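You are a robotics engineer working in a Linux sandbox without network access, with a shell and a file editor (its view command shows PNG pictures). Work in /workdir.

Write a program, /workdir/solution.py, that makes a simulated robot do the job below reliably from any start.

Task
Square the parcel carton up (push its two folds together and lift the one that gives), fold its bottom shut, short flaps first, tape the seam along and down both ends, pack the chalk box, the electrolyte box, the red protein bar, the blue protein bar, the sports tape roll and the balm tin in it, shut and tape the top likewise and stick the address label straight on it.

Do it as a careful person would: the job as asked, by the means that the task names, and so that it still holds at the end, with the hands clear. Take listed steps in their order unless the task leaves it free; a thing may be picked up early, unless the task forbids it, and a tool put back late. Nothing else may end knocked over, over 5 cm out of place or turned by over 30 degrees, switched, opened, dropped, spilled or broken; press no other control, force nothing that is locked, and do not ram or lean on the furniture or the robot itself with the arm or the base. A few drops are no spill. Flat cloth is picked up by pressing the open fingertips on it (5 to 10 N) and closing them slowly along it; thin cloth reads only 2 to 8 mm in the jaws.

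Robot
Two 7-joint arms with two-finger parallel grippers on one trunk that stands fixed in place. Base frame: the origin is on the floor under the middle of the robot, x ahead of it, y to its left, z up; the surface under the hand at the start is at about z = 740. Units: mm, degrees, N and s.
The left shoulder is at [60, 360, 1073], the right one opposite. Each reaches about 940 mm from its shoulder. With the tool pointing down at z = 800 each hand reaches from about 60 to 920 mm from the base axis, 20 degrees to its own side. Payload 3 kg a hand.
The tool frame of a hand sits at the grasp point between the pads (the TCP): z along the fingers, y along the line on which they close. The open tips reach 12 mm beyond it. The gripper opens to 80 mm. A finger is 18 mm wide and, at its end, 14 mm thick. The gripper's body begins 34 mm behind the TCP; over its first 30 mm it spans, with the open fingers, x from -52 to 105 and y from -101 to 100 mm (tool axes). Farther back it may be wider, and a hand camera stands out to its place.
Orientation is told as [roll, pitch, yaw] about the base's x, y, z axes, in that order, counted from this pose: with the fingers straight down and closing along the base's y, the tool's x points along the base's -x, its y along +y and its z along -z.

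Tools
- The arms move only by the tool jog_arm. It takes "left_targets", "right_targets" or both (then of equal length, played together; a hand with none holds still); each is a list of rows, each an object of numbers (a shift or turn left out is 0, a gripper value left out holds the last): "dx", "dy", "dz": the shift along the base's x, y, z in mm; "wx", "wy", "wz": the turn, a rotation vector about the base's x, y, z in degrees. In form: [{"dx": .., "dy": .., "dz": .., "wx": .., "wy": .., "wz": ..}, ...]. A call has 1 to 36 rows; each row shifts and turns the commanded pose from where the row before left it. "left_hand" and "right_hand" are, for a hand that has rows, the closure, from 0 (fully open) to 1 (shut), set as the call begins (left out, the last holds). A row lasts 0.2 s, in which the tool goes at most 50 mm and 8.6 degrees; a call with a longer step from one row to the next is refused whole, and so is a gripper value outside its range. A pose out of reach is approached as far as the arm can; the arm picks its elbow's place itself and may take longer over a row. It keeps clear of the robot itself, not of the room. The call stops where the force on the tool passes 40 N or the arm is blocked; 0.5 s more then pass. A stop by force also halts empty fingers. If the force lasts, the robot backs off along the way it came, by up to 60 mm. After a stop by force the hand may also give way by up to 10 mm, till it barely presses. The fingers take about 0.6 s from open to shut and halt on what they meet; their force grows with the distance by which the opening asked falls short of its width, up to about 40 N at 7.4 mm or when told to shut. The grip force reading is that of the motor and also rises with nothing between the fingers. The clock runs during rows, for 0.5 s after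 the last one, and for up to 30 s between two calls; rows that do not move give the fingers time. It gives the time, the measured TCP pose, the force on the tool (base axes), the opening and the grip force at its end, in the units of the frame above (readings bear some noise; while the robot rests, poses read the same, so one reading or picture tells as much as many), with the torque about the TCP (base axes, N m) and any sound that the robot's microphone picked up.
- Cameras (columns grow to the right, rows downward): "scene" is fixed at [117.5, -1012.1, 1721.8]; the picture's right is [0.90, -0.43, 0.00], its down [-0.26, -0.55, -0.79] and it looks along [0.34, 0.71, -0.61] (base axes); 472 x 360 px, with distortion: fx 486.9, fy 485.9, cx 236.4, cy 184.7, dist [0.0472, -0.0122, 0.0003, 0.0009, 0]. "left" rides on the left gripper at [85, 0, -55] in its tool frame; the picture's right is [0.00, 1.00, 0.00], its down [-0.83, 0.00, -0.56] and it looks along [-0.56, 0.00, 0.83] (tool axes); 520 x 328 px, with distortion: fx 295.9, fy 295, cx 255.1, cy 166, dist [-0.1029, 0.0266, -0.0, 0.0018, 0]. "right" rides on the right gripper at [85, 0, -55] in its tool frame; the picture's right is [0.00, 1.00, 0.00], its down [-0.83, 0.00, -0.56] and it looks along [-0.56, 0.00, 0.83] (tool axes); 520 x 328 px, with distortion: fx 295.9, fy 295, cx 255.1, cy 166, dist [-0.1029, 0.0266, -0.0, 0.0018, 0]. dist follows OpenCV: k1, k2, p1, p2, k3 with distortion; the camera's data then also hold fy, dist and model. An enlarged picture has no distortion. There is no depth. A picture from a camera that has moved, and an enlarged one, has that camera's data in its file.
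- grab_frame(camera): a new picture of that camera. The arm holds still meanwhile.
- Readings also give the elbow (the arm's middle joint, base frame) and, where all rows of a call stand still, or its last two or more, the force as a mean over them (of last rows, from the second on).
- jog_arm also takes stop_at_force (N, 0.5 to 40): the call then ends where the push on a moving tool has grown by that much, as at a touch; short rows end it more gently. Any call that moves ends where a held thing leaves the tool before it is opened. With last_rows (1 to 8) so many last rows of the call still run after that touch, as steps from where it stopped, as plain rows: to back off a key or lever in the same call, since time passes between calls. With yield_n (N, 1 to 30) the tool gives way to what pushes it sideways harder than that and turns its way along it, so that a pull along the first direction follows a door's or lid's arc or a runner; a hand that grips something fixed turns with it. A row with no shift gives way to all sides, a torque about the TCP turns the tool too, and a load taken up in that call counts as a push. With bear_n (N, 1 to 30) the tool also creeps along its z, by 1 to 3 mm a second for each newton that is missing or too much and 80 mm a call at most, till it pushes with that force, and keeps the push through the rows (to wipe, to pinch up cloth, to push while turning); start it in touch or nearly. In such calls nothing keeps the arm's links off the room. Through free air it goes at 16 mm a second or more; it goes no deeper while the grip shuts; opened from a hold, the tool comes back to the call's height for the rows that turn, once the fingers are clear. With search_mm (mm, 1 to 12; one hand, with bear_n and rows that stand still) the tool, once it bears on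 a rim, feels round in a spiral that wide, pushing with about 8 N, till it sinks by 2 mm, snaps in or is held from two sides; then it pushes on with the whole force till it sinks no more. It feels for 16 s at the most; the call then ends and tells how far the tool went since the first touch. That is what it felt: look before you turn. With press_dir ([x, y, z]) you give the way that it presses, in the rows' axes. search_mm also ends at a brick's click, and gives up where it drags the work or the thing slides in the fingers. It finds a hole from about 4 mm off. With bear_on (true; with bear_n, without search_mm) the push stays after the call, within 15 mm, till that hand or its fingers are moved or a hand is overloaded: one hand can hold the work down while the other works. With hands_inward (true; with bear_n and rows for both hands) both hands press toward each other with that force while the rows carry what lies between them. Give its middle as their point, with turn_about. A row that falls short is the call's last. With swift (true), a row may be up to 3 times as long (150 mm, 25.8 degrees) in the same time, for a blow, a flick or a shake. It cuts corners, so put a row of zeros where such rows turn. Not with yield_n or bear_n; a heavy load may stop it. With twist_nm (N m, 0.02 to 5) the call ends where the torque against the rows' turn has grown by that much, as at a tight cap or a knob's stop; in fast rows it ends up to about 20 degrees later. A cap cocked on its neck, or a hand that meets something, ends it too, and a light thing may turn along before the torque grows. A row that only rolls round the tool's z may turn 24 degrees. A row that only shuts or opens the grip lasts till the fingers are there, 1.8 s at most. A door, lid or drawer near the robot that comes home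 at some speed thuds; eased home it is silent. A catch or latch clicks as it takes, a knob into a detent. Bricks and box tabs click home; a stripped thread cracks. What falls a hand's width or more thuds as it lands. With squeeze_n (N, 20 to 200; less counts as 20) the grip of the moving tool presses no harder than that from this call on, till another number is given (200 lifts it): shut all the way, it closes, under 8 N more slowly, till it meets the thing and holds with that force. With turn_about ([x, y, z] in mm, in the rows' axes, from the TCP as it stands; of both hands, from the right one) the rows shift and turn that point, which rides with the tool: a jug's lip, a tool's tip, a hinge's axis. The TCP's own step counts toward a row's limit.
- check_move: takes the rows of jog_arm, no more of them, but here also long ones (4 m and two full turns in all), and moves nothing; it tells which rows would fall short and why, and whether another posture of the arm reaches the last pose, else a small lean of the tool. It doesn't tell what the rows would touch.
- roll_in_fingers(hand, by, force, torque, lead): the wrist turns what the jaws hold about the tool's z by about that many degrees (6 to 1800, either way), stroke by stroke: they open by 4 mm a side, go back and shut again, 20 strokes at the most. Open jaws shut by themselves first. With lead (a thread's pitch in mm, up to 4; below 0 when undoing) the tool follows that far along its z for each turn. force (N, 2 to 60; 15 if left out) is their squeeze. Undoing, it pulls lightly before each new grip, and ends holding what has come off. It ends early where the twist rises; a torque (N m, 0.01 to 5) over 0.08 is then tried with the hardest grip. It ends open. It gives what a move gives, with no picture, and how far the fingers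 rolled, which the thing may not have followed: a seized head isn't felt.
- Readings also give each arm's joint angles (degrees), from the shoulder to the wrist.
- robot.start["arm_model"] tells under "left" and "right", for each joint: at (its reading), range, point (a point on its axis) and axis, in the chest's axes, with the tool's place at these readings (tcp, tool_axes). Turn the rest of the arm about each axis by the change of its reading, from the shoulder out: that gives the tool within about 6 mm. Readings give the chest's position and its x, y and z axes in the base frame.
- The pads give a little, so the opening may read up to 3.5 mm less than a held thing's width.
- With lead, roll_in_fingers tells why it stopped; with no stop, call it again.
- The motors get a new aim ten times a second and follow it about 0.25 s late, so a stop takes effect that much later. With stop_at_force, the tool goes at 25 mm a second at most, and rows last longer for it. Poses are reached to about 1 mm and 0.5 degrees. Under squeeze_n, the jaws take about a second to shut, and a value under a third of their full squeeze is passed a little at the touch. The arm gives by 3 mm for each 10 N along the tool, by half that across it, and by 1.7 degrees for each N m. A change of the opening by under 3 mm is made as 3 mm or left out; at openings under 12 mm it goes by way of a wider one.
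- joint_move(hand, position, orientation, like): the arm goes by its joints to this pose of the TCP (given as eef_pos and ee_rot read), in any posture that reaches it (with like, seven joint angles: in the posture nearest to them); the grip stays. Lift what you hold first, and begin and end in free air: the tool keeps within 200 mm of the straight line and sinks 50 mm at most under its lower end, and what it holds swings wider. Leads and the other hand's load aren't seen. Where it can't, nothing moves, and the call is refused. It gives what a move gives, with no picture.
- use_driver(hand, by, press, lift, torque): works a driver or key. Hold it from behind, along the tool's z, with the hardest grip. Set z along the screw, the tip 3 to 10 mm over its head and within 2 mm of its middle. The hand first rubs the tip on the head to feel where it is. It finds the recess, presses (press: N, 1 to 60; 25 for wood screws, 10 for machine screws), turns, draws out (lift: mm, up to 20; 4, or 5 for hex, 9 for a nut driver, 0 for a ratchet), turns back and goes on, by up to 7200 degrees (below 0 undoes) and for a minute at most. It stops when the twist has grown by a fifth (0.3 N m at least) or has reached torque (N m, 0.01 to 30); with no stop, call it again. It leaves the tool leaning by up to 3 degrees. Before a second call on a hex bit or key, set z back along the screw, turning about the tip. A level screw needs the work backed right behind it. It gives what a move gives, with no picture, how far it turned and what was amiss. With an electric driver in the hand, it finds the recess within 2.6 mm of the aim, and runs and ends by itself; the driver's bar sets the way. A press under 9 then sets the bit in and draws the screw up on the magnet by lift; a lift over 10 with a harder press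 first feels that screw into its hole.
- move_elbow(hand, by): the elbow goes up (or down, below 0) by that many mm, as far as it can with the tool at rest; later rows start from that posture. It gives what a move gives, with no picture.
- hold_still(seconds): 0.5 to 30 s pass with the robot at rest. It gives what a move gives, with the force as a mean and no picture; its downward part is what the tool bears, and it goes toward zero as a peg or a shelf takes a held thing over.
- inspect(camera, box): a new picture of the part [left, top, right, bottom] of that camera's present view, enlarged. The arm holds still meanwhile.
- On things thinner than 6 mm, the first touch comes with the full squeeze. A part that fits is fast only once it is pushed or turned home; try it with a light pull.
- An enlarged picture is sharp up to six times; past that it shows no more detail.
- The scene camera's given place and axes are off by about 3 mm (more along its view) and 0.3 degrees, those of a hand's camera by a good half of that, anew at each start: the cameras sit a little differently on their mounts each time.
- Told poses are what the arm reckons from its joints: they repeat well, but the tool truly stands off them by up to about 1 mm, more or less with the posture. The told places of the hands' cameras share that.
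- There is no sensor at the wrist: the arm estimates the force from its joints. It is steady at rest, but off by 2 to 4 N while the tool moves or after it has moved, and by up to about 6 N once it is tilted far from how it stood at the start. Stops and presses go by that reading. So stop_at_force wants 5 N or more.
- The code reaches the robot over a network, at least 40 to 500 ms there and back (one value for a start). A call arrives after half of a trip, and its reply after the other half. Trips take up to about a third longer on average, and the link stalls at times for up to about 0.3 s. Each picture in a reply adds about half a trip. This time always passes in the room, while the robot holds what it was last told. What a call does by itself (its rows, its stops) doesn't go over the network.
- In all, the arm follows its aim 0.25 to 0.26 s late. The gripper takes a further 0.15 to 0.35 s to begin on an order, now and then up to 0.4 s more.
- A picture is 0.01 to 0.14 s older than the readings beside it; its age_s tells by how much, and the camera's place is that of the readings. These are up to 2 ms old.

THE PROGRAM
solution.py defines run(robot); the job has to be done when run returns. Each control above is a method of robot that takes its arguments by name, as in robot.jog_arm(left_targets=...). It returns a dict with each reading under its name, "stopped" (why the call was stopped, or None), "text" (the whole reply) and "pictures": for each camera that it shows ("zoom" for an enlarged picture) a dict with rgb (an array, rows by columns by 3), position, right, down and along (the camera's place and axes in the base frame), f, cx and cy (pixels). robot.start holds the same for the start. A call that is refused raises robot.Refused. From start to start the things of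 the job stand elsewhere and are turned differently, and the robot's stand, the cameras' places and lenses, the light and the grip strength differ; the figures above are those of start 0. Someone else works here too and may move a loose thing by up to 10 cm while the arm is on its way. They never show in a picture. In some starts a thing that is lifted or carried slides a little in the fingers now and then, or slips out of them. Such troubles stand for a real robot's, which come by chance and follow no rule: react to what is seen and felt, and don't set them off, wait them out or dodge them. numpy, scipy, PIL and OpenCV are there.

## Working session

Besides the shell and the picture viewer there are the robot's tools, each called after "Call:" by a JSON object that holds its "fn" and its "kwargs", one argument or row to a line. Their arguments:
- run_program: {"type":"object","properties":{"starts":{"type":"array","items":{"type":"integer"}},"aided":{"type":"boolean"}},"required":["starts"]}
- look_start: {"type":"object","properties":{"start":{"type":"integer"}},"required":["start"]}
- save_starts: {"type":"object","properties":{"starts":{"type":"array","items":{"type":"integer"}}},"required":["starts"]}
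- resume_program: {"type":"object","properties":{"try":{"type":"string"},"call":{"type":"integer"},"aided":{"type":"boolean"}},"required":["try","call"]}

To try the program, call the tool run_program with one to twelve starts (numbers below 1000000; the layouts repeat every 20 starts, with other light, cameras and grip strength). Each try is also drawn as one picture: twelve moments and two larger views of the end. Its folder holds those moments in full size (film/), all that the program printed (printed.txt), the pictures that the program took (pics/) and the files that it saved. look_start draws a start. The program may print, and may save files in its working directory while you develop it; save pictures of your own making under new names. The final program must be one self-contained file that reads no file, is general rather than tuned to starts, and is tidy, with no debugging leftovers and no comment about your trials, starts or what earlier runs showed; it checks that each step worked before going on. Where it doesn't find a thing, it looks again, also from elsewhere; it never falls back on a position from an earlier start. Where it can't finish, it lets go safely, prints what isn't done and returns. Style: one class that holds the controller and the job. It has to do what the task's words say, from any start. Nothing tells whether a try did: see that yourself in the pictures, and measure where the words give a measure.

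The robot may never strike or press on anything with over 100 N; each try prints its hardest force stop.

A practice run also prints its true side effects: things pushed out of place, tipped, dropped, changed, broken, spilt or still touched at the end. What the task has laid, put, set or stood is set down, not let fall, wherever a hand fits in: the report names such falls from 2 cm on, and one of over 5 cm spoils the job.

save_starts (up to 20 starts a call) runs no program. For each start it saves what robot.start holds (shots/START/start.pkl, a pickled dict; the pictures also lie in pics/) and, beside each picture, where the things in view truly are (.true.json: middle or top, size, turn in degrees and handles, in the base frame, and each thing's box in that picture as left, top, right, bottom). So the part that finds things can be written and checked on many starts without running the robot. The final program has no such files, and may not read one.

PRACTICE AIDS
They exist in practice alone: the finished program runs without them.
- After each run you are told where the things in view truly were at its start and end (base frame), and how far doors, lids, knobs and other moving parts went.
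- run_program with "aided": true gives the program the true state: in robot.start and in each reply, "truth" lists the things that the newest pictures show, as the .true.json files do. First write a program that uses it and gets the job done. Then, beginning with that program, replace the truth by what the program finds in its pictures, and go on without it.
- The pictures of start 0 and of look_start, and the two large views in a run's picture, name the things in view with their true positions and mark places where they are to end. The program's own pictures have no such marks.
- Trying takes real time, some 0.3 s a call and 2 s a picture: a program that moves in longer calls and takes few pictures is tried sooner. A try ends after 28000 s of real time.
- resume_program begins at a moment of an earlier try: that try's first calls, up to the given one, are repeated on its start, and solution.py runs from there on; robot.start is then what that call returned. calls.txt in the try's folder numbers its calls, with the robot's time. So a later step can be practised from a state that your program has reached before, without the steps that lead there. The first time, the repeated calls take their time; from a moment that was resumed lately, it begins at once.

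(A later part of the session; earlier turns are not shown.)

Call:
{"fn": "run_program", "kwargs": {
  "starts": [247,248,249,250,251,252,253,254,255,256,257,258]
}}

```text
start 247: the program ran to its end; ended at 1467 s after 767 calls; force stops 1, the hardest at 43 N; side effects: none; picture: runs/113_start247/film.png
truly, at the start (base frame, mm): parcel carton middle [456.0, 113.0, 742.0], turned -87.0 degrees; chalk box middle [623.0, 224.0, 757.0], turned 122.0 degrees; parcel carton inside top [411.0, 110.0, 828.0], turned -87.0 degrees; electrolyte box middle [390.0, 329.0, 753.0], turned 46.0 degrees; red protein bar middle [302.0, 433.0, 749.0], turned 143.0 degrees; blue protein bar middle [395.0, 511.0, 749.0], turned -84.0 degrees; sports tape roll middle [633.0, 379.0, 752.0], turned -94.0 degrees; balm tin middle [520.0, 412.0, 751.0], turned -19.0 degrees; address label middle [458.0, -406.0, 815.0], turned -94.0 degrees; leaflet middle [785.0, 82.0, 873.0], turned -89.0 degrees; parcel carton back top flap middle [558.0, -52.0, 752.0], turned to 0.0 degrees (shut 90.0, open 0.0); parcel carton front top flap middle [549.0, 118.0, 742.0], turned to 0.0 degrees (shut 90.0, open 0.0); parcel carton left top flap middle [544.0, 152.0, 749.0], turned to 0.0 degrees (shut 90.0, open 0.0); parcel carton back wall middle [465.0, -57.0, 752.0], turned to 178.0 degrees (shut 90.0, open 0.0); parcel carton left wall middle [454.0, 148.0, 749.0], turned to 2.0 degrees (shut 90.0, open 0.0); parcel carton right wall middle [467.0, -92.0, 745.0], turned to 2.0 degrees (shut 90.0, open 0.0)
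truly, at the end (base frame, mm): parcel carton middle [564.0, 48.0, 792.0], turned -60.0 degrees; address label middle [447.0, -8.0, 845.0], turned 28.0 degrees; parcel carton left top flap middle [450.0, 73.0, 839.0], turned to 90.0 degrees (shut 90.0, open 0.0)
truly, parts that move: parcel carton back top flap turns from 90 (shut) to 0 (open) degrees: 0 at the start, -2.4 to 90.3 on the way, 90.2 at the end; parcel carton front top flap turns from 90 (shut) to 0 (open) degrees: 0 at the start, -2.9 to 90.3 on the way, 90.2 at the end; parcel carton left top flap turns from 90 (shut) to 0 (open) degrees: 0 at the start, 0 to 120 on the way, 90 at the end; parcel carton back wall turns from 90 (shut) to 0 (open) degrees: 178 at the start, 47.4 to 178 on the way, 90.2 at the end; parcel carton left wall turns from 90 (shut) to 0 (open) degrees: 2 at the start, 2 to 132.6 on the way, 89.8 at the end; parcel carton right wall turns from 90 (shut) to 0 (open) degrees: 2 at the start, 2 to 132.6 on the way, 89.8 at the end; parcel carton right top flap turns from 90 (shut) to 0 (open) degrees: -0 at the start, -0 to 120.4 on the way, 90 at the end; parcel carton right bottom flap turns from 90 (shut) to 0 (open) degrees: -0 at the start, -0 to 119.8 on the way, 89.7 at the end
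Trouble in trying to pack the chalk box: stopped in row 5 (left hand): the held thing left the tool; the commanded pose is now the measured one
Trouble in trying to tape the top: stopped in row 5 (right hand): the held thing left the tool; the commanded pose is now the measured one
Trouble in trying to tape the top: stopped in row 4 (right hand): the held thing left the tool; the commanded pose is now the measured one
Trouble in trying to stick the label on: stopped in row 2 (right hand): the force on the tool passed its limit at 43 N (the readings are from after the stop); the commanded pose is now the measured one
The parcel is packed, taped and labelled.

start 248: the program ran to its end; ended at 1288 s after 589 calls; force stops 0; side effects: none; picture: runs/113_start248/film.png
truly, at the start (base frame, mm): parcel carton middle [661.0, 30.0, 742.0], turned -117.0 degrees; chalk box middle [561.0, 460.0, 757.0], turned -175.0 degrees; parcel carton inside top [621.0, 51.0, 828.0], turned -117.0 degrees; electrolyte box middle [722.0, 310.0, 753.0], turned 175.0 degrees; red protein bar middle [549.0, 341.0, 749.0], turned 23.0 degrees; blue protein bar middle [822.0, 171.0, 749.0], turned -81.0 degrees; sports tape roll middle [732.0, 475.0, 752.0], turned 108.0 degrees; balm tin middle [500.0, 251.0, 751.0], turned -15.0 degrees; address label middle [794.0, -465.0, 815.0], turned -93.0 degrees; parcel carton back wall middle [584.0, -121.0, 752.0], turned to 178.0 degrees (shut 90.0, open 0.0); parcel carton right wall middle [568.0, -152.0, 745.0], turned to 2.0 degrees (shut 90.0, open 0.0); parcel carton back bottom flap middle [500.0, -78.0, 752.0], turned to 0.0 degrees (shut 90.0, open 0.0); parcel carton right bottom flap middle [488.0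, -112.0, 745.0], turned to -0.0 degrees (shut 90.0, open 0.0); parcel carton back top flap middle [668.0, -163.0, 752.0], turned to 0.0 degrees (shut 90.0, open 0.0); parcel carton right top flap middle [648.0, -193.0, 745.0], turned to -0.0 degrees (shut 90.0, open 0.0); red tape gun middle [680.0, -312.0, 769.0], turned 0.0 degrees
truly, at the end (base frame, mm): parcel carton middle [668.0, -8.0, 792.0], turned -62.0 degrees; address label middle [551.0, -67.0, 845.0], turned 28.0 degrees
truly, parts that move: parcel carton back wall turns from 90 (shut) to 0 (open) degrees: 178 at the start, 46.7 to 178 on the way, 90.2 at the end; parcel carton right wall turns from 90 (shut) to 0 (open) degrees: 2 at the start, 2 to 133.3 on the way, 89.8 at the end; parcel carton back bottom flap turns from 90 (shut) to 0 (open) degrees: 0 at the start, -2.2 to 90.3 on the way, 90 at the end; parcel carton right bottom flap turns from 90 (shut) to 0 (open) degrees: -0 at the start, -0.4 to 120.2 on the way, 89.7 at the end; parcel carton back top flap turns from 90 (shut) to 0 (open) degrees: 0 at the start, -3.2 to 90.3 on the way, 90.2 at the end; parcel carton right top flap turns from 90 (shut) to 0 (open) degrees: -0 at the start, -0 to 120.1 on the way, 89.9 at the end; parcel carton left wall turns from 90 (shut) to 0 (open) degrees: 2 at the start, 2 to 133.3 on the way, 89.8 at the end; parcel carton left top flap turns from 90 (shut) to 0 (open) degrees: 0 at the start, 0 to 120.4 on the way, 89.9 at the end
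The parcel is packed, taped and labelled.

start 249: the program ran to its end; ended at 1318 s after 679 calls; force stops 0; side effects: none; picture: runs/113_start249/film.png
truly, at the start (base frame, mm): parcel carton middle [438.0, 115.0, 742.0], turned -90.0 degrees; chalk box middle [640.0, 169.0, 757.0], turned 108.0 degrees; parcel carton inside top [393.0, 115.0, 828.0], turned -90.0 degrees; electrolyte box middle [589.0, 455.0, 753.0], turned 145.0 degrees; red protein bar middle [308.0, 375.0, 749.0], turned 122.0 degrees; blue protein bar middle [417.0, 302.0, 749.0], turned -99.0 degrees; sports tape roll middle [390.0, 461.0, 752.0], turned 96.0 degrees; balm tin middle [529.0, 316.0, 751.0], turned -11.0 degrees; address label middle [513.0, -415.0, 815.0], turned -90.0 degrees; parcel carton back top flap middle [532.0, -55.0, 752.0], turned to 0.0 degrees (shut 90.0, open 0.0); parcel carton back wall middle [438.0, -55.0, 752.0], turned to 178.0 degrees (shut 90.0, open 0.0); parcel carton front top flap middle [532.0, 115.0, 742.0], turned to 0.0 degrees (shut 90.0, open 0.0); parcel carton back bottom flap middle [344.0, -55.0, 752.0], turned to 0.0 degrees (shut 90.0, open 0.0); parcel carton left top flap middle [528.0, 150.0, 749.0], turned to 0.0 degrees (shut 90.0, open 0.0); parcel carton left wall middle [438.0, 150.0, 749.0], turned to 2.0 degrees (shut 90.0, open 0.0); parcel carton right bottom flap middle [348.0, -90.0, 745.0], turned to -0.0 degrees (shut 90.0, open 0.0)
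truly, at the end (base frame, mm): parcel carton middle [571.0, 28.0, 792.0], turned -59.0 degrees; address label middle [460.0, -38.0, 845.0], turned 31.0 degrees
truly, parts that move: parcel carton back top flap turns from 90 (shut) to 0 (open) degrees: 0 at the start, -3.2 to 90.3 on the way, 90.2 at the end; parcel carton back wall turns from 90 (shut) to 0 (open) degrees: 178 at the start, 47 to 178 on the way, 90.1 at the end; parcel carton front top flap turns from 90 (shut) to 0 (open) degrees: 0 at the start, -2.3 to 90.3 on the way, 90.2 at the end; parcel carton back bottom flap turns from 90 (shut) to 0 (open) degrees: 0 at the start, -2.3 to 90.3 on the way, 90 at the end; parcel carton left top flap turns from 90 (shut) to 0 (open) degrees: 0 at the start, 0 to 119.5 on the way, 89.9 at the end; parcel carton left wall turns from 90 (shut) to 0 (open) degrees: 2 at the start, 2 to 133 on the way, 89.9 at the end; parcel carton right bottom flap turns from 90 (shut) to 0 (open) degrees: -0 at the start, -0 to 120 on the way, 89.7 at the end; parcel carton right top flap turns from 90 (shut) to 0 (open) degrees: -0 at the start, -0 to 120 on the way, 89.9 at the end
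The parcel is packed, taped and labelled.

start 250: the program ran to its end; ended at 1332 s after 627 calls; force stops 0; side effects: none; picture: runs/113_start250/film.png
truly, at the start (base frame, mm): parcel carton middle [588.0, 15.0, 742.0], turned -90.0 degrees; chalk box middle [784.0, 39.0, 757.0], turned 159.0 degrees; parcel carton inside top [543.0, 15.0, 828.0], turned -90.0 degrees; electrolyte box middle [683.0, 218.0, 753.0], turned -129.0 degrees; red protein bar middle [449.0, 349.0, 749.0], turned 103.0 degrees; blue protein bar middle [548.0, 220.0, 749.0], turned -94.0 degrees; sports tape roll middle [573.0, 413.0, 752.0], turned -169.0 degrees; balm tin middle [742.0, 323.0, 751.0], turned -67.0 degrees; address label middle [663.0, -515.0, 815.0], turned -90.0 degrees; parcel carton back wall middle [588.0, -155.0, 752.0], turned to 178.0 degrees (shut 90.0, open 0.0); parcel carton back top flap middle [682.0, -155.0, 752.0], turned to 0.0 degrees (shut 90.0, open 0.0); parcel carton back bottom flap middle [494.0, -155.0, 752.0], turned to 0.0 degrees (shut 90.0, open 0.0); parcel carton front top flap middle [682.0, 15.0, 742.0], turned to 0.0 degrees (shut 90.0, open 0.0); parcel carton left wall middle [588.0, 50.0, 749.0], turned to 2.0 degrees (shut 90.0, open 0.0); parcel carton left top flap middle [678.0, 50.0, 749.0], turned to 0.0 degrees (shut 90.0, open 0.0); parcel carton front bottom flap middle [494.0, 15.0, 742.0], turned to 0.0 degrees (shut 90.0, open 0.0)
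truly, at the end (base frame, mm): parcel carton middle [618.0, -11.0, 792.0], turned -62.0 degrees; address label middle [501.0, -72.0, 845.0], turned 28.0 degrees
truly, parts that move: parcel carton back wall turns from 90 (shut) to 0 (open) degrees: 178 at the start, 47 to 178 on the way, 90.1 at the end; parcel carton back top flap turns from 90 (shut) to 0 (open) degrees: 0 at the start, -3 to 90.3 on the way, 90.2 at the end; parcel carton back bottom flap turns from 90 (shut) to 0 (open) degrees: 0 at the start, -2.5 to 90.3 on the way, 90 at the end; parcel carton front top flap turns from 90 (shut) to 0 (open) degrees: 0 at the start, -1.9 to 90.3 on the way, 90.2 at the end; parcel carton left wall turns from 90 (shut) to 0 (open) degrees: 2 at the start, 2 to 133 on the way, 89.9 at the end; parcel carton left top flap turns from 90 (shut) to 0 (open) degrees: 0 at the start, 0 to 119.2 on the way, 89.9 at the end; parcel carton front bottom flap turns from 90 (shut) to 0 (open) degrees: 0 at the start, -2.3 to 90.3 on the way, 90 at the end; parcel carton left bottom flap turns from 90 (shut) to 0 (open) degrees: 0 at the start, 0 to 120.1 on the way, 89.7 at the end
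The parcel is packed, taped and labelled.

start 251: the program ran to its end; ended at 1354 s after 664 calls; force stops 1, the hardest at 102 N; side effects: none; picture: runs/113_start251/film.png
truly, at the start (base frame, mm): parcel carton middle [492.0, -54.0, 742.0], turned -77.0 degrees; chalk box middle [648.0, 121.0, 757.0], turned -161.0 degrees; parcel carton inside top [449.0, -64.0, 828.0], turned -77.0 degrees; electrolyte box middle [674.0, 250.0, 753.0], turned 44.0 degrees; red protein bar middle [470.0, 219.0, 749.0], turned 99.0 degrees; blue protein bar middle [731.0, 18.0, 749.0], turned -64.0 degrees; balm tin middle [555.0, 301.0, 751.0], turned 106.0 degrees; address label middle [570.0, -622.0, 815.0], turned -68.0 degrees; parcel carton back top flap middle [622.0, -198.0, 752.0], turned to 0.0 degrees (shut 90.0, open 0.0); parcel carton back wall middle [531.0, -219.0, 752.0], turned to 178.0 degrees (shut 90.0, open 0.0); red tape gun middle [513.0, -440.0, 769.0], turned 0.0 degrees; parcel carton back bottom flap middle [439.0, -240.0, 752.0], turned to 0.0 degrees (shut 90.0, open 0.0); leaflet middle [904.0, -72.0, 873.0], turned -86.0 degrees; parcel carton front top flap middle [583.0, -32.0, 742.0], turned to 0.0 degrees (shut 90.0, open 0.0); parcel carton left top flap middle [572.0, 1.0, 749.0], turned to 0.0 degrees (shut 90.0, open 0.0); parcel carton left wall middle [484.0, -19.0, 749.0], turned to 2.0 degrees (shut 90.0, open 0.0)
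truly, at the end (base frame, mm): parcel carton middle [619.0, -9.0, 792.0], turned -62.0 degrees; address label middle [505.0, -61.0, 845.0], turned 27.0 degrees
truly, parts that move: parcel carton back top flap turns from 90 (shut) to 0 (open) degrees: 0 at the start, -2.1 to 90.3 on the way, 90.2 at the end; parcel carton back wall turns from 90 (shut) to 0 (open) degrees: 178 at the start, 47.8 to 178 on the way, 90.2 at the end; parcel carton back bottom flap turns from 90 (shut) to 0 (open) degrees: 0 at the start, -2.3 to 90.3 on the way, 90 at the end; parcel carton front top flap turns from 90 (shut) to 0 (open) degrees: 0 at the start, -2 to 90.3 on the way, 90.2 at the end; parcel carton left top flap turns from 90 (shut) to 0 (open) degrees: 0 at the start, 0 to 119.9 on the way, 90 at the end; parcel carton left wall turns from 90 (shut) to 0 (open) degrees: 2 at the start, 2 to 132.2 on the way, 89.8 at the end; parcel carton left bottom flap turns from 90 (shut) to 0 (open) degrees: 0 at the start, -0.6 to 120.4 on the way, 89.7 at the end; parcel carton front bottom flap turns from 90 (shut) to 0 (open) degrees: 0 at the start, -2.1 to 90.3 on the way, 90 at the end
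Trouble in trying to stick the label on: stopped in row 7 (right hand): the force on the tool passed its limit at 102 N (the readings are from after the stop); the commanded pose is now the measured one
The parcel is packed, taped and labelled.

start 252: the program ran to its end; ended at 1136 s after 592 calls; force stops 0; side effects: none; picture: runs/113_start252/film.png
truly, at the start (base frame, mm): parcel carton middle [588.0, 37.0, 742.0], turned -81.0 degrees; chalk box middle [737.0, 275.0, 757.0], turned -23.0 degrees; parcel carton inside top [544.0, 30.0, 828.0], turned -81.0 degrees; electrolyte box middle [505.0, 341.0, 753.0], turned -173.0 degrees; red protein bar middle [508.0, 217.0, 749.0], turned 21.0 degrees; blue protein bar middle [616.0, 245.0, 749.0], turned -115.0 degrees; sports tape roll middle [565.0, 428.0, 752.0], turned -73.0 degrees; balm tin middle [877.0, 270.0, 751.0], turned 40.0 degrees; address label middle [777.0, -461.0, 815.0], turned -122.0 degrees; parcel carton back wall middle [616.0, -131.0, 752.0], turned to 178.0 degrees (shut 90.0, open 0.0); parcel carton right wall middle [622.0, -165.0, 745.0], turned to 2.0 degrees (shut 90.0, open 0.0); parcel carton back bottom flap middle [523.0, -146.0, 752.0], turned to 0.0 degrees (shut 90.0, open 0.0); parcel carton right bottom flap middle [533.0, -180.0, 745.0], turned to -0.0 degrees (shut 90.0, open 0.0); red tape gun middle [682.0, -299.0, 769.0], turned 4.0 degrees; parcel carton back top flap middle [708.0, -115.0, 752.0], turned to 0.0 degrees (shut 90.0, open 0.0); parcel carton front bottom flap middle [495.0, 22.0, 742.0], turned to 0.0 degrees (shut 90.0, open 0.0)
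truly, at the end (base frame, mm): parcel carton middle [665.0, 17.0, 792.0], turned -63.0 degrees; address label middle [550.0, -44.0, 845.0], turned 28.0 degrees
truly, parts that move: parcel carton back wall turns from 90 (shut) to 0 (open) degrees: 178 at the start, 47.4 to 178 on the way, 90.1 at the end; parcel carton right wall turns from 90 (shut) to 0 (open) degrees: 2 at the start, 2 to 132.6 on the way, 89.9 at the end; parcel carton back bottom flap turns from 90 (shut) to 0 (open) degrees: 0 at the start, -2.1 to 90.3 on the way, 90 at the end; parcel carton right bottom flap turns from 90 (shut) to 0 (open) degrees: -0 at the start, -0 to 119.8 on the way, 89.7 at the end; parcel carton back top flap turns from 90 (shut) to 0 (open) degrees: 0 at the start, -2.4 to 90.3 on the way, 90.2 at the end; parcel carton front bottom flap turns from 90 (shut) to 0 (open) degrees: 0 at the start, -2.2 to 90.3 on the way, 90 at the end; parcel carton left wall turns from 90 (shut) to 0 (open) degrees: 2 at the start, 2 to 132.6 on the way, 89.9 at the end; parcel carton front top flap turns from 90 (shut) to 0 (open) degrees: 0 at the start, -1.9 to 90.3 on the way, 90.2 at the end
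The parcel is packed, taped and labelled.

start 253: the program ran to its end; ended at 1278 s after 657 calls; force stops 0; side effects: none; picture: runs/113_start253/film.png
truly, at the start (base frame, mm): chalk box middle [428.0, 339.0, 757.0], turned 5.0 degrees; parcel carton inside top [347.0, 55.0, 828.0], turned -85.0 degrees; electrolyte box middle [609.0, -71.0, 753.0], turned 123.0 degrees; red protein bar middle [468.0, 274.0, 749.0], turned 178.0 degrees; blue protein bar middle [556.0, 387.0, 749.0], turned 158.0 degrees; sports tape roll middle [416.0, 454.0, 752.0], turned 99.0 degrees; balm tin middle [301.0, 271.0, 751.0], turned -42.0 degrees; address label middle [549.0, -471.0, 815.0], turned -87.0 degrees; parcel carton back top flap middle [500.0, -102.0, 752.0], turned to 0.0 degrees (shut 90.0, open 0.0); parcel carton right top flap middle [500.0, -137.0, 745.0], turned to -0.0 degrees (shut 90.0, open 0.0); parcel carton front top flap middle [485.0, 67.0, 742.0], turned to 0.0 degrees (shut 90.0, open 0.0); leaflet middle [807.0, -25.0, 873.0], turned -90.0 degrees; parcel carton left top flap middle [477.0, 102.0, 749.0], turned to 0.0 degrees (shut 90.0, open 0.0); parcel carton back wall middle [407.0, -110.0, 752.0], turned to 178.0 degrees (shut 90.0, open 0.0); parcel carton right wall middle [410.0, -146.0, 745.0], turned to 2.0 degrees (shut 90.0, open 0.0); parcel carton left wall middle [388.0, 94.0, 749.0], turned to 2.0 degrees (shut 90.0, open 0.0)
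truly, at the end (base frame, mm): parcel carton middle [565.0, -2.0, 792.0], turned -62.0 degrees; address label middle [453.0, -67.0, 845.0], turned 27.0 degrees
truly, parts that move: parcel carton back top flap turns from 90 (shut) to 0 (open) degrees: 0 at the start, -2.3 to 90.3 on the way, 90.2 at the end; parcel carton right top flap turns from 90 (shut) to 0 (open) degrees: -0 at the start, -0 to 120 on the way, 89.9 at the end; parcel carton front top flap turns from 90 (shut) to 0 (open) degrees: 0 at the start, -1.1 to 90.3 on the way, 90.2 at the end; parcel carton left top flap turns from 90 (shut) to 0 (open) degrees: 0 at the start, 0 to 120.2 on the way, 89.9 at the end; parcel carton back wall turns from 90 (shut) to 0 (open) degrees: 178 at the start, 47 to 178 on the way, 90.1 at the end; parcel carton right wall turns from 90 (shut) to 0 (open) degrees: 2 at the start, 2 to 133 on the way, 89.9 at the end; parcel carton left wall turns from 90 (shut) to 0 (open) degrees: 2 at the start, 2 to 133 on the way, 89.9 at the end; parcel carton right bottom flap turns from 90 (shut) to 0 (open) degrees: -0 at the start, -0.2 to 118.9 on the way, 89.7 at the end
The parcel is packed, taped and labelled.

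start 254: the program ran to its end; ended at 1227 s after 625 calls; force stops 0; side effects: none; picture: runs/113_start254/film.png
truly, at the start (base frame, mm): parcel carton middle [491.0, 128.0, 742.0], turned -75.0 degrees; chalk box middle [382.0, 434.0, 757.0], turned 142.0 degrees; parcel carton inside top [448.0, 116.0, 828.0], turned -75.0 degrees; electrolyte box middle [708.0, 189.0, 753.0], turned -12.0 degrees; red protein bar middle [738.0, 461.0, 749.0], turned 39.0 degrees; blue protein bar middle [533.0, 369.0, 749.0], turned -64.0 degrees; sports tape roll middle [433.0, 574.0, 752.0], turned 76.0 degrees; balm tin middle [542.0, 520.0, 751.0], turned 114.0 degrees; parcel carton back wall middle [536.0, -36.0, 752.0], turned to 178.0 degrees (shut 90.0, open 0.0); parcel carton back bottom flap middle [446.0, -61.0, 752.0], turned to 0.0 degrees (shut 90.0, open 0.0); parcel carton front bottom flap middle [400.0, 103.0, 742.0], turned to 0.0 degrees (shut 90.0, open 0.0); parcel carton back top flap middle [627.0, -11.0, 752.0], turned to 0.0 degrees (shut 90.0, open 0.0); parcel carton left wall middle [482.0, 162.0, 749.0], turned to 2.0 degrees (shut 90.0, open 0.0); parcel carton left bottom flap middle [395.0, 138.0, 749.0], turned to 0.0 degrees (shut 90.0, open 0.0); parcel carton front top flap middle [581.0, 153.0, 742.0], turned to 0.0 degrees (shut 90.0, open 0.0); parcel carton left top flap middle [568.0, 186.0, 749.0], turned to 0.0 degrees (shut 90.0, open 0.0)
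truly, at the end (base frame, mm): parcel carton middle [599.0, 99.0, 792.0], turned -63.0 degrees; address label middle [483.0, 40.0, 845.0], turned 27.0 degrees; parcel carton left top flap middle [485.0, 129.0, 839.0], turned to 89.9 degrees (shut 90.0, open 0.0)
truly, parts that move: parcel carton back wall turns from 90 (shut) to 0 (open) degrees: 178 at the start, 47.3 to 178 on the way, 90.1 at the end; parcel carton back bottom flap turns from 90 (shut) to 0 (open) degrees: 0 at the start, -2.1 to 90.3 on the way, 90 at the end; parcel carton front bottom flap turns from 90 (shut) to 0 (open) degrees: 0 at the start, -2 to 90.3 on the way, 90 at the end; parcel carton back top flap turns from 90 (shut) to 0 (open) degrees: 0 at the start, -2 to 90.3 on the way, 90.2 at the end; parcel carton left wall turns from 90 (shut) to 0 (open) degrees: 2 at the start, 2 to 132.7 on the way, 89.9 at the end; parcel carton left bottom flap turns from 90 (shut) to 0 (open) degrees: 0 at the start, 0 to 120.1 on the way, 89.7 at the end; parcel carton front top flap turns from 90 (shut) to 0 (open) degrees: 0 at the start, -2 to 90.2 on the way, 90.1 at the end; parcel carton left top flap turns from 90 (shut) to 0 (open) degrees: 0 at the start, 0 to 120.3 on the way, 89.9 at the end
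The parcel is packed, taped and labelled.

start 255: the program ran to its end; ended at 1280 s after 657 calls; force stops 0; side effects: none; picture: runs/113_start255/film.png
truly, at the start (base frame, mm): parcel carton middle [551.0, -26.0, 742.0], turned -58.0 degrees; chalk box middle [803.0, 107.0, 757.0], turned -80.0 degrees; parcel carton inside top [513.0, -50.0, 828.0], turned -58.0 degrees; electrolyte box middle [591.0, 251.0, 753.0], turned 12.0 degrees; red protein bar middle [687.0, 169.0, 749.0], turned -88.0 degrees; blue protein bar middle [665.0, 428.0, 749.0], turned -173.0 degrees; sports tape roll middle [441.0, 266.0, 752.0], turned 55.0 degrees; balm tin middle [491.0, 371.0, 751.0], turned 150.0 degrees; address label middle [545.0, -510.0, 815.0], turned -111.0 degrees; parcel carton back bottom flap middle [561.0, -220.0, 752.0], turned to 0.0 degrees (shut 90.0, open 0.0); parcel carton right bottom flap middle [583.0, -248.0, 745.0], turned to -0.0 degrees (shut 90.0, open 0.0); parcel carton back wall middle [641.0, -171.0, 752.0], turned to 178.0 degrees (shut 90.0, open 0.0); red tape gun middle [673.0, -353.0, 769.0], turned 3.0 degrees; parcel carton back top flap middle [720.0, -122.0, 752.0], turned to 0.0 degrees (shut 90.0, open 0.0); parcel carton front bottom flap middle [472.0, -76.0, 742.0], turned to 0.0 degrees (shut 90.0, open 0.0); parcel carton left bottom flap middle [456.0, -44.0, 749.0], turned to 0.0 degrees (shut 90.0, open 0.0)
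truly, at the end (base frame, mm): parcel carton middle [610.0, -5.0, 792.0], turned -62.0 degrees; address label middle [494.0, -65.0, 845.0], turned 28.0 degrees
truly, parts that move: parcel carton back bottom flap turns from 90 (shut) to 0 (open) degrees: 0 at the start, -1.9 to 90.3 on the way, 90 at the end; parcel carton right bottom flap turns from 90 (shut) to 0 (open) degrees: -0 at the start, -0 to 119.4 on the way, 89.7 at the end; parcel carton back wall turns from 90 (shut) to 0 (open) degrees: 178 at the start, 47.1 to 178 on the way, 90.1 at the end; parcel carton back top flap turns from 90 (shut) to 0 (open) degrees: 0 at the start, -2.1 to 90.3 on the way, 90.2 at the end; parcel carton front bottom flap turns from 90 (shut) to 0 (open) degrees: 0 at the start, -1.9 to 90.3 on the way, 90 at the end; parcel carton left bottom flap turns from 90 (shut) to 0 (open) degrees: 0 at the start, -0.4 to 120.1 on the way, 89.7 at the end; parcel carton left top flap turns from 90 (shut) to 0 (open) degrees: 0 at the start, 0 to 119.5 on the way, 89.9 at the end; parcel carton front top flap turns from 90 (shut) to 0 (open) degrees: 0 at the start, -2.1 to 90.3 on the way, 90.2 at the end
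Trouble in trying to tape the top: stopped in row 6 (right hand): the held thing left the tool; the commanded pose is now the measured one
The parcel is packed, taped and labelled.

start 256: the program ran to its end; ended at 1418 s after 727 calls; force stops 0; side effects: none; picture: runs/113_start256/film.png
truly, at the start (base frame, mm): parcel carton middle [488.0, 65.0, 742.0], turned -90.0 degrees; chalk box middle [370.0, 416.0, 757.0], turned 121.0 degrees; parcel carton inside top [443.0, 65.0, 828.0], turned -90.0 degrees; electrolyte box middle [720.0, 254.0, 753.0], turned 173.0 degrees; red protein bar middle [347.0, 294.0, 749.0], turned 64.0 degrees; blue protein bar middle [645.0, 397.0, 749.0], turned 117.0 degrees; sports tape roll middle [460.0, 467.0, 752.0], turned -81.0 degrees; balm tin middle [559.0, 424.0, 751.0], turned 13.0 degrees; address label middle [563.0, -465.0, 815.0], turned -90.0 degrees; parcel carton front top flap middle [582.0, 65.0, 742.0], turned to 0.0 degrees (shut 90.0, open 0.0); parcel carton back top flap middle [582.0, -105.0, 752.0], turned to 0.0 degrees (shut 90.0, open 0.0); parcel carton left top flap middle [578.0, 100.0, 749.0], turned to 0.0 degrees (shut 90.0, open 0.0); parcel carton back wall middle [488.0, -105.0, 752.0], turned to 178.0 degrees (shut 90.0, open 0.0); parcel carton left wall middle [488.0, 100.0, 749.0], turned to 2.0 degrees (shut 90.0, open 0.0); parcel carton right wall middle [488.0, -140.0, 745.0], turned to 2.0 degrees (shut 90.0, open 0.0); parcel carton front bottom flap middle [394.0, 65.0, 742.0], turned to 0.0 degrees (shut 90.0, open 0.0)
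truly, at the end (base frame, mm): parcel carton middle [606.0, 10.0, 792.0], turned -63.0 degrees; address label middle [491.0, -48.0, 845.0], turned 27.0 degrees
truly, parts that move: parcel carton front top flap turns from 90 (shut) to 0 (open) degrees: 0 at the start, -1.8 to 90.3 on the way, 90.2 at the end; parcel carton back top flap turns from 90 (shut) to 0 (open) degrees: 0 at the start, -1.5 to 90.3 on the way, 90.2 at the end; parcel carton left top flap turns from 90 (shut) to 0 (open) degrees: 0 at the start, 0 to 120.2 on the way, 89.9 at the end; parcel carton back wall turns from 90 (shut) to 0 (open) degrees: 178 at the start, 46.5 to 178 on the way, 90.2 at the end; parcel carton left wall turns from 90 (shut) to 0 (open) degrees: 2 at the start, 2 to 133.5 on the way, 89.8 at the end; parcel carton right wall turns from 90 (shut) to 0 (open) degrees: 2 at the start, 2 to 133.5 on the way, 89.8 at the end; parcel carton front bottom flap turns from 90 (shut) to 0 (open) degrees: 0 at the start, -1.7 to 90.3 on the way, 90 at the end; parcel carton right top flap turns from 90 (shut) to 0 (open) degrees: -0 at the start, -0 to 119.5 on the way, 90 at the end
Trouble in trying to make room: stopped in row 3 (right hand): the held thing left the tool; the commanded pose is now the measured one
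Trouble in trying to pack the blue protein bar: stopped in row 4 (left hand): the held thing left the tool; the commanded pose is now the measured one
The parcel is packed, taped and labelled.

start 257: the program ran to its end; ended at 1184 s after 627 calls; force stops 0; side effects: none; picture: runs/113_start257/film.png
truly, at the start (base frame, mm): parcel carton middle [537.0, 99.0, 742.0], turned -93.0 degrees; chalk box middle [700.0, 521.0, 757.0], turned 96.0 degrees; parcel carton inside top [492.0, 101.0, 828.0], turned -93.0 degrees; electrolyte box middle [640.0, 416.0, 753.0], turned 168.0 degrees; red protein bar middle [500.0, 342.0, 749.0], turned -165.0 degrees; blue protein bar middle [442.0, 434.0, 749.0], turned -62.0 degrees; sports tape roll middle [656.0, 265.0, 752.0], turned -57.0 degrees; balm tin middle [532.0, 481.0, 751.0], turned 86.0 degrees; address label middle [645.0, -463.0, 815.0], turned -73.0 degrees; parcel carton back wall middle [527.0, -71.0, 752.0], turned to 178.0 degrees (shut 90.0, open 0.0); parcel carton back bottom flap middle [433.0, -65.0, 752.0], turned to 0.0 degrees (shut 90.0, open 0.0); parcel carton back top flap middle [620.0, -76.0, 752.0], turned to 0.0 degrees (shut 90.0, open 0.0); parcel carton front bottom flap middle [443.0, 104.0, 742.0], turned to 0.0 degrees (shut 90.0, open 0.0); parcel carton left bottom flap middle [449.0, 139.0, 749.0], turned to 0.0 degrees (shut 90.0, open 0.0); parcel carton left wall middle [539.0, 134.0, 749.0], turned to 2.0 degrees (shut 90.0, open 0.0); parcel carton front top flap middle [630.0, 93.0, 742.0], turned to 0.0 degrees (shut 90.0, open 0.0)
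truly, at the end (base frame, mm): parcel carton middle [618.0, 11.0, 792.0], turned -62.0 degrees; address label middle [502.0, -50.0, 845.0], turned 28.0 degrees
truly, parts that move: parcel carton back wall turns from 90 (shut) to 0 (open) degrees: 178 at the start, 46.5 to 178 on the way, 90.2 at the end; parcel carton back bottom flap turns from 90 (shut) to 0 (open) degrees: 0 at the start, -1.9 to 90.3 on the way, 90 at the end; parcel carton back top flap turns from 90 (shut) to 0 (open) degrees: 0 at the start, -3.7 to 90.3 on the way, 90.2 at the end; parcel carton front bottom flap turns from 90 (shut) to 0 (open) degrees: 0 at the start, -3 to 90.3 on the way, 90 at the end; parcel carton left bottom flap turns from 90 (shut) to 0 (open) degrees: 0 at the start, -0.6 to 120.3 on the way, 89.7 at the end; parcel carton left wall turns from 90 (shut) to 0 (open) degrees: 2 at the start, 2 to 133.5 on the way, 89.8 at the end; parcel carton front top flap turns from 90 (shut) to 0 (open) degrees: 0 at the start, -1.9 to 90.3 on the way, 90.2 at the end; parcel carton right top flap turns from 90 (shut) to 0 (open) degrees: -0 at the start, -0 to 119 on the way, 90 at the end
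Trouble in trying to pack the balm tin: stopped in row 5 (left hand): the held thing left the tool; the commanded pose is now the measured one
The parcel is packed, taped and labelled.

start 258: the program ran to its end; ended at 1421 s after 631 calls; force stops 0; side effects: none; picture: runs/113_start258/film.png
truly, at the start (base frame, mm): parcel carton middle [532.0, 140.0, 742.0], turned -83.0 degrees; chalk box middle [754.0, 200.0, 757.0], turned 104.0 degrees; parcel carton inside top [487.0, 135.0, 828.0], turned -83.0 degrees; electrolyte box middle [747.0, 308.0, 753.0], turned 172.0 degrees; red protein bar middle [758.0, 43.0, 749.0], turned 81.0 degrees; blue protein bar middle [461.0, 391.0, 749.0], turned 127.0 degrees; sports tape roll middle [568.0, 330.0, 752.0], turned -148.0 degrees; balm tin middle [664.0, 421.0, 751.0], turned -153.0 degrees; address label middle [691.0, -513.0, 815.0], turned -108.0 degrees; parcel carton back wall middle [551.0, -29.0, 752.0], turned to 178.0 degrees (shut 90.0, open 0.0); parcel carton right wall middle [555.0, -64.0, 745.0], turned to 2.0 degrees (shut 90.0, open 0.0); parcel carton back bottom flap middle [458.0, -40.0, 752.0], turned to 0.0 degrees (shut 90.0, open 0.0); parcel carton back top flap middle [644.0, -18.0, 752.0], turned to 0.0 degrees (shut 90.0, open 0.0); parcel carton left wall middle [528.0, 175.0, 749.0], turned to 2.0 degrees (shut 90.0, open 0.0); parcel carton right bottom flap middle [466.0, -74.0, 745.0], turned to -0.0 degrees (shut 90.0, open 0.0); parcel carton left top flap middle [617.0, 185.0, 749.0], turned to 0.0 degrees (shut 90.0, open 0.0)
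truly, at the end (base frame, mm): parcel carton middle [616.0, 38.0, 792.0], turned -62.0 degrees; address label middle [500.0, -21.0, 845.0], turned 27.0 degrees; parcel carton left top flap middle [502.0, 67.0, 839.0], turned to 89.9 degrees (shut 90.0, open 0.0)
truly, parts that move: parcel carton back wall turns from 90 (shut) to 0 (open) degrees: 178 at the start, 47.3 to 178 on the way, 90.1 at the end; parcel carton right wall turns from 90 (shut) to 0 (open) degrees: 2 at the start, 2 to 132.7 on the way, 89.9 at the end; parcel carton back bottom flap turns from 90 (shut) to 0 (open) degrees: 0 at the start, -2.5 to 90.3 on the way, 90 at the end; parcel carton back top flap turns from 90 (shut) to 0 (open) degrees: 0 at the start, -2.8 to 90.3 on the way, 90.2 at the end; parcel carton left wall turns from 90 (shut) to 0 (open) degrees: 2 at the start, 2 to 132.7 on the way, 89.9 at the end; parcel carton right bottom flap turns from 90 (shut) to 0 (open) degrees: -0 at the start, -0 to 117 on the way, 89.7 at the end; parcel carton left top flap turns from 90 (shut) to 0 (open) degrees: 0 at the start, 0 to 119.8 on the way, 89.9 at the end; parcel carton right top flap turns from 90 (shut) to 0 (open) degrees: -0 at the start, -0 to 120.1 on the way, 90 at the end
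The parcel is packed, taped and labelled.
```

```bash
cd /workdir; python3 dev/tails101.py 113 247 248 249 250 251 252 253 254 255 256 257 258; tail -60 runs/113_start251/calls.txt | cut -c1-260
```

```text
247 q=0.98 off=[1. 2. 1.] tails=[64, 63] | q=0.97 off=[1. 0. 0.] tails=[99, 99]
248 q=0.97 off=[1. 3. 1.] tails=[64, 62] | q=0.97 off=[1. 3. 1.] tails=[99, 99]
249 q=0.98 off=[2. 4. 1.] tails=[66, 65] | q=0.96 off=[ 1. -1.  1.] tails=[99, 99]
250 q=0.97 off=[1. 1. 1.] tails=[65, 62] | q=0.97 off=[2. 0. 1.] tails=[99, 99]
251 q=0.97 off=[2. 3. 1.] tails=[65, 65] | q=0.97 off=[2. 1. 1.] tails=[99, 99]
252 q=0.98 off=[ 3. -0.  1.] tails=[65, 62] | q=0.97 off=[ 1. -0.  1.] tails=[99, 99]
253 q=0.98 off=[2. 2. 1.] tails=[66, 63] | q=0.97 off=[ 2. -1.  1.] tails=[99, 99]
254 q=0.97 off=[0. 3. 1.] tails=[63, 63] | q=0.97 off=[ 0.  0. -0.] tails=[99, 99]
255 q=0.98 off=[2. 3. 1.] tails=[65, 64] | q=0.97 off=[1. 1. 1.] tails=[99, 99]
256 q=0.97 off=[-1.  1.  1.] tails=[60, 62] | q=0.97 off=[ 1. -2.  1.] tails=[99, 99]
257 q=0.97 off=[2. 3. 0.] tails=[62, 63] | q=0.97 off=[0. 2. 2.] tails=[99, 99]
258 q=0.97 off=[ 2.  2. -0.] tails=[61, 64] | q=0.97 off=[-1.  2.  0.] tails=[99, 99]
604 1239.6 s jog_arm
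605 1239.8 s grab_frame
606 1240.2 s grab_frame
607 1242.3 s jog_arm
608 1246.0 s joint_move
609 1246.9 s jog_arm
610 1247.1 s grab_frame
611 1248.2 s jog_arm
612 1249.7 s jog_arm
613 1252.8 s jog_arm
614 1254.9 s jog_arm
615 1259.4 s jog_arm
616 1259.6 s grab_frame
617 1261.7 s jog_arm
618 1264.5 s joint_move
619 1266.1 s jog_arm
620 1268.2 s joint_move
621 1269.2 s jog_arm
622 1269.4 s grab_frame
623 1274.1 s jog_arm
624 1275.6 s jog_arm
625 1277.5 s jog_arm
626 1279.4 s jog_arm
627 1281.4 s jog_arm
628 1283.7 s jog_arm
629 1285.5 s jog_arm
630 1287.2 s jog_arm
631 1289.5 s jog_arm
632 1291.4 s jog_arm
633 1293.1 s jog_arm
634 1295.3 s joint_move
635 1296.3 s jog_arm
636 1299.4 s joint_move
637 1300.3 s jog_arm
638 1302.2 s jog_arm
639 1305.4 s joint_move
640 1306.3 s jog_arm
641 1306.5 s grab_frame
642 1309.2 s joint_move
643 1310.1 s jog_arm
644 1311.0 s jog_arm
645 1311.2 s grab_frame
646 1311.5 s grab_frame
647 1314.3 s joint_move
648 1315.2 s jog_arm
649 1315.4 s grab_frame
650 1317.9 s jog_arm
651 1325.6 s jog_arm
652 1327.7 s jog_arm
653 1335.4 s jog_arm
654 1337.5 s jog_arm
655 1345.2 s jog_arm
656 1347.2 s jog_arm
657 1349.7 s joint_move
658 1351.3 s jog_arm
659 1352.3 s jog_arm
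660 1352.5 s grab_frame
661 1352.9 s grab_frame
662 1353.2 s grab_frame
663 1353.6 s grab_frame
```

```bash
cd /workdir && grep -n "def " src/d_job.py | sed -n 1,200p | tr '\n' ';' | cut -c1-6000; echo; grep -n "def " src/b_arm.py | tr '\n' ';'
```

```text
5:    def __init__(self, robot):;24:    def steps(self):;40:    def run(self):;58:    def get_clear(self, for_good):;71:    def unload(self, hand, for_good=False):;78:    def pose(self, hand):;82:    def opening(self, hand):;85:    def joints(self, hand):;88:    def move(self, step=45, turn=8, jaws=None, may_stop=False, **options):;115:    def row(a, b):;119:    def nudge(self, hand, by, **options):;122:    def set_jaws(self, hand, opening, rows=4, **options):;127:    def wait(self, seconds):;130:    def room(self, points, *ignored):;136:    def hand_room(self, hand, pose, opening, *ignored):;140:    def raised(self, hand, pose, height):;146:    def other_arm(self, hand):;149:    def plan(self, hand, path, like=None):;151:        def gap(limbs):;159:    def outline(self, hand):;163:    def clearance(self, hand, q):;171:    def detour(self, hand, start, goal):;176:        def spare(bulges):;195:    def swing(self, hand, path, like=None, jog=False):;206:    def turn_joints(self, hand, goal, halvings=3):;222:    def park(self, *hands):;228:    def back_off(self, hand):;241:    def lift(self, hand, name, grip, points, width):;251:    def holds(self, hand):;259:    def release(self, hand, opening):;263:    def put_back(self, hand, seat=None):;276:    def bear_on(self, hand, touch, goal):;288:    def drag(self, hand, name, touch, shift):;295:    def drag_carton(self, along, height, shift):;303:    def snap(self, hand):;306:    def look(self, hand):;309:    def place(self, name):;314:    def expect(self, thing, *shape, at=None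):;319:    def sight(self, name, views, rigid=True):;336:    def find(self, name, *hands, rigid=True):;350:    def is_at(self, name, pose):;353:    def sightings(self, name, *hands):;364:    def approach(self, hand, name, grasp):;379:    def watch(self):;385:    def survey(self):;402:    def fence(self):;410:    def recover(self, name):;431:    def hand_for(self, name):;438:    def pack_with(self, hand):;443:    def topple(self, hand, name):;445:        def way(side, camera_behind):;453:        def merit(how):;486:    def gun_access(self, pose):;495:    def free_gun(self, bonus=lambda pose: 0):;497:        def merit(shift):;502:        def ease(press):;514:    def flip_gun(self):;516:        def way(behind, sense):;527:        def grasp():;551:    def choose_site(self):;564:    def make_room(self):;568:    def set_aside(self, name):;579:    def put_aside(self, hand):;582:    def free_spot(self, hand):;587:        def merit(spot):;595:        def ease(spot):;607:    def open_up(self):;615:    def square_up(self):;627:    def open_tube(self):;631:        def slide(angle):;634:        def left(angle, press):;641:        def right(angle, press):;645:        def over(height):;650:        def squeeze(angles, presses):;653:        def wanted_shift():;691:    def stand_up(self, ahead, rise, half, *form):;697:        def path(skew, side):;733:    def true_up(self, goal, slant, *stages):;738:        def pinch(hand, angle, share):;764:    def slide_carton(self, goal):;768:    def is_at_site(self):;773:    def fold(self, top):;784:    def fold_short(self, top):;786:        def pose(hand, angle, gap=0):;806:    def astride(self, top, height):;811:    def fold_long(self, top, near_angle, far_angle):;813:        def hold(height):;816:        def pinch(side, angle, out=0):;820:        def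 crease(side, start, end):;823:        def grasp(side, angle):;829:        def let_go(side, angle):;863:    def press_shut(self, top):;870:    def seal(self, top):;882:    def hold_shut(self, top):;903:    def is_held(self, top):;908:    def reseat(self, top):;920:    def put_gun_away(self, top):;933:    def clear_gun_home(self):;946:    def return_gun(self):;951:    def check_tape(self, top):;965:    def gun_grip(self, pose):;971:    def take_gun(self):;973:        def off_middle(grip):;976:        def grasp():;991:    def roller_in_hand(self):;1003:    def draw_gun(self, stroke):;1017:    def tape(self, top):;1026:        def gun(along, height, slant, twist=0):;1032:        def brace(height):;1035:        def roll(step, *stations):;1099:    def turn_over(self):;1107:    def tip_over(self):;1109:        def clamp(hand, share, gap, lift=0):;1139:    def pack(self, name):;1152:    def lies_inside(self, name):;1163:    def near(self, name):;1168:    def look_round(self, name):;1175:    def access(self, name, pose):;1181:    def pick(self, name):;1183:        def merit(grip):;1188:        def grasp():;1208:    def free_item(self, name):;1223:    def make_way(self, name):;1237:    def move_gun_off(self, name):;1239:        def apart(pose):;1253:    def rake(self, name, least):;1255:        def strokes(shift):;1288:    def put_in(self, name):;1292:        def at(height, inward=0):;1314:    def take_label(self):;1316:        def grasp(side, skew):;1320:        def way(how):;1323:        def merit(how):;1344:    def stick_label(self):;1346:        def hold(height):;1352:        def dab(along, height):;1389:def run(robot):;

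4:def hull(opening):;12:def wrist(pose, base):;20:def read_arm(model, chest):;28:def forward(arm, q):;41:def skeleton(arm, q):;54:def solve(arm, pose, q, rounds, gap):;77:def best_posture(arm, path, near, gap, keep):;
```

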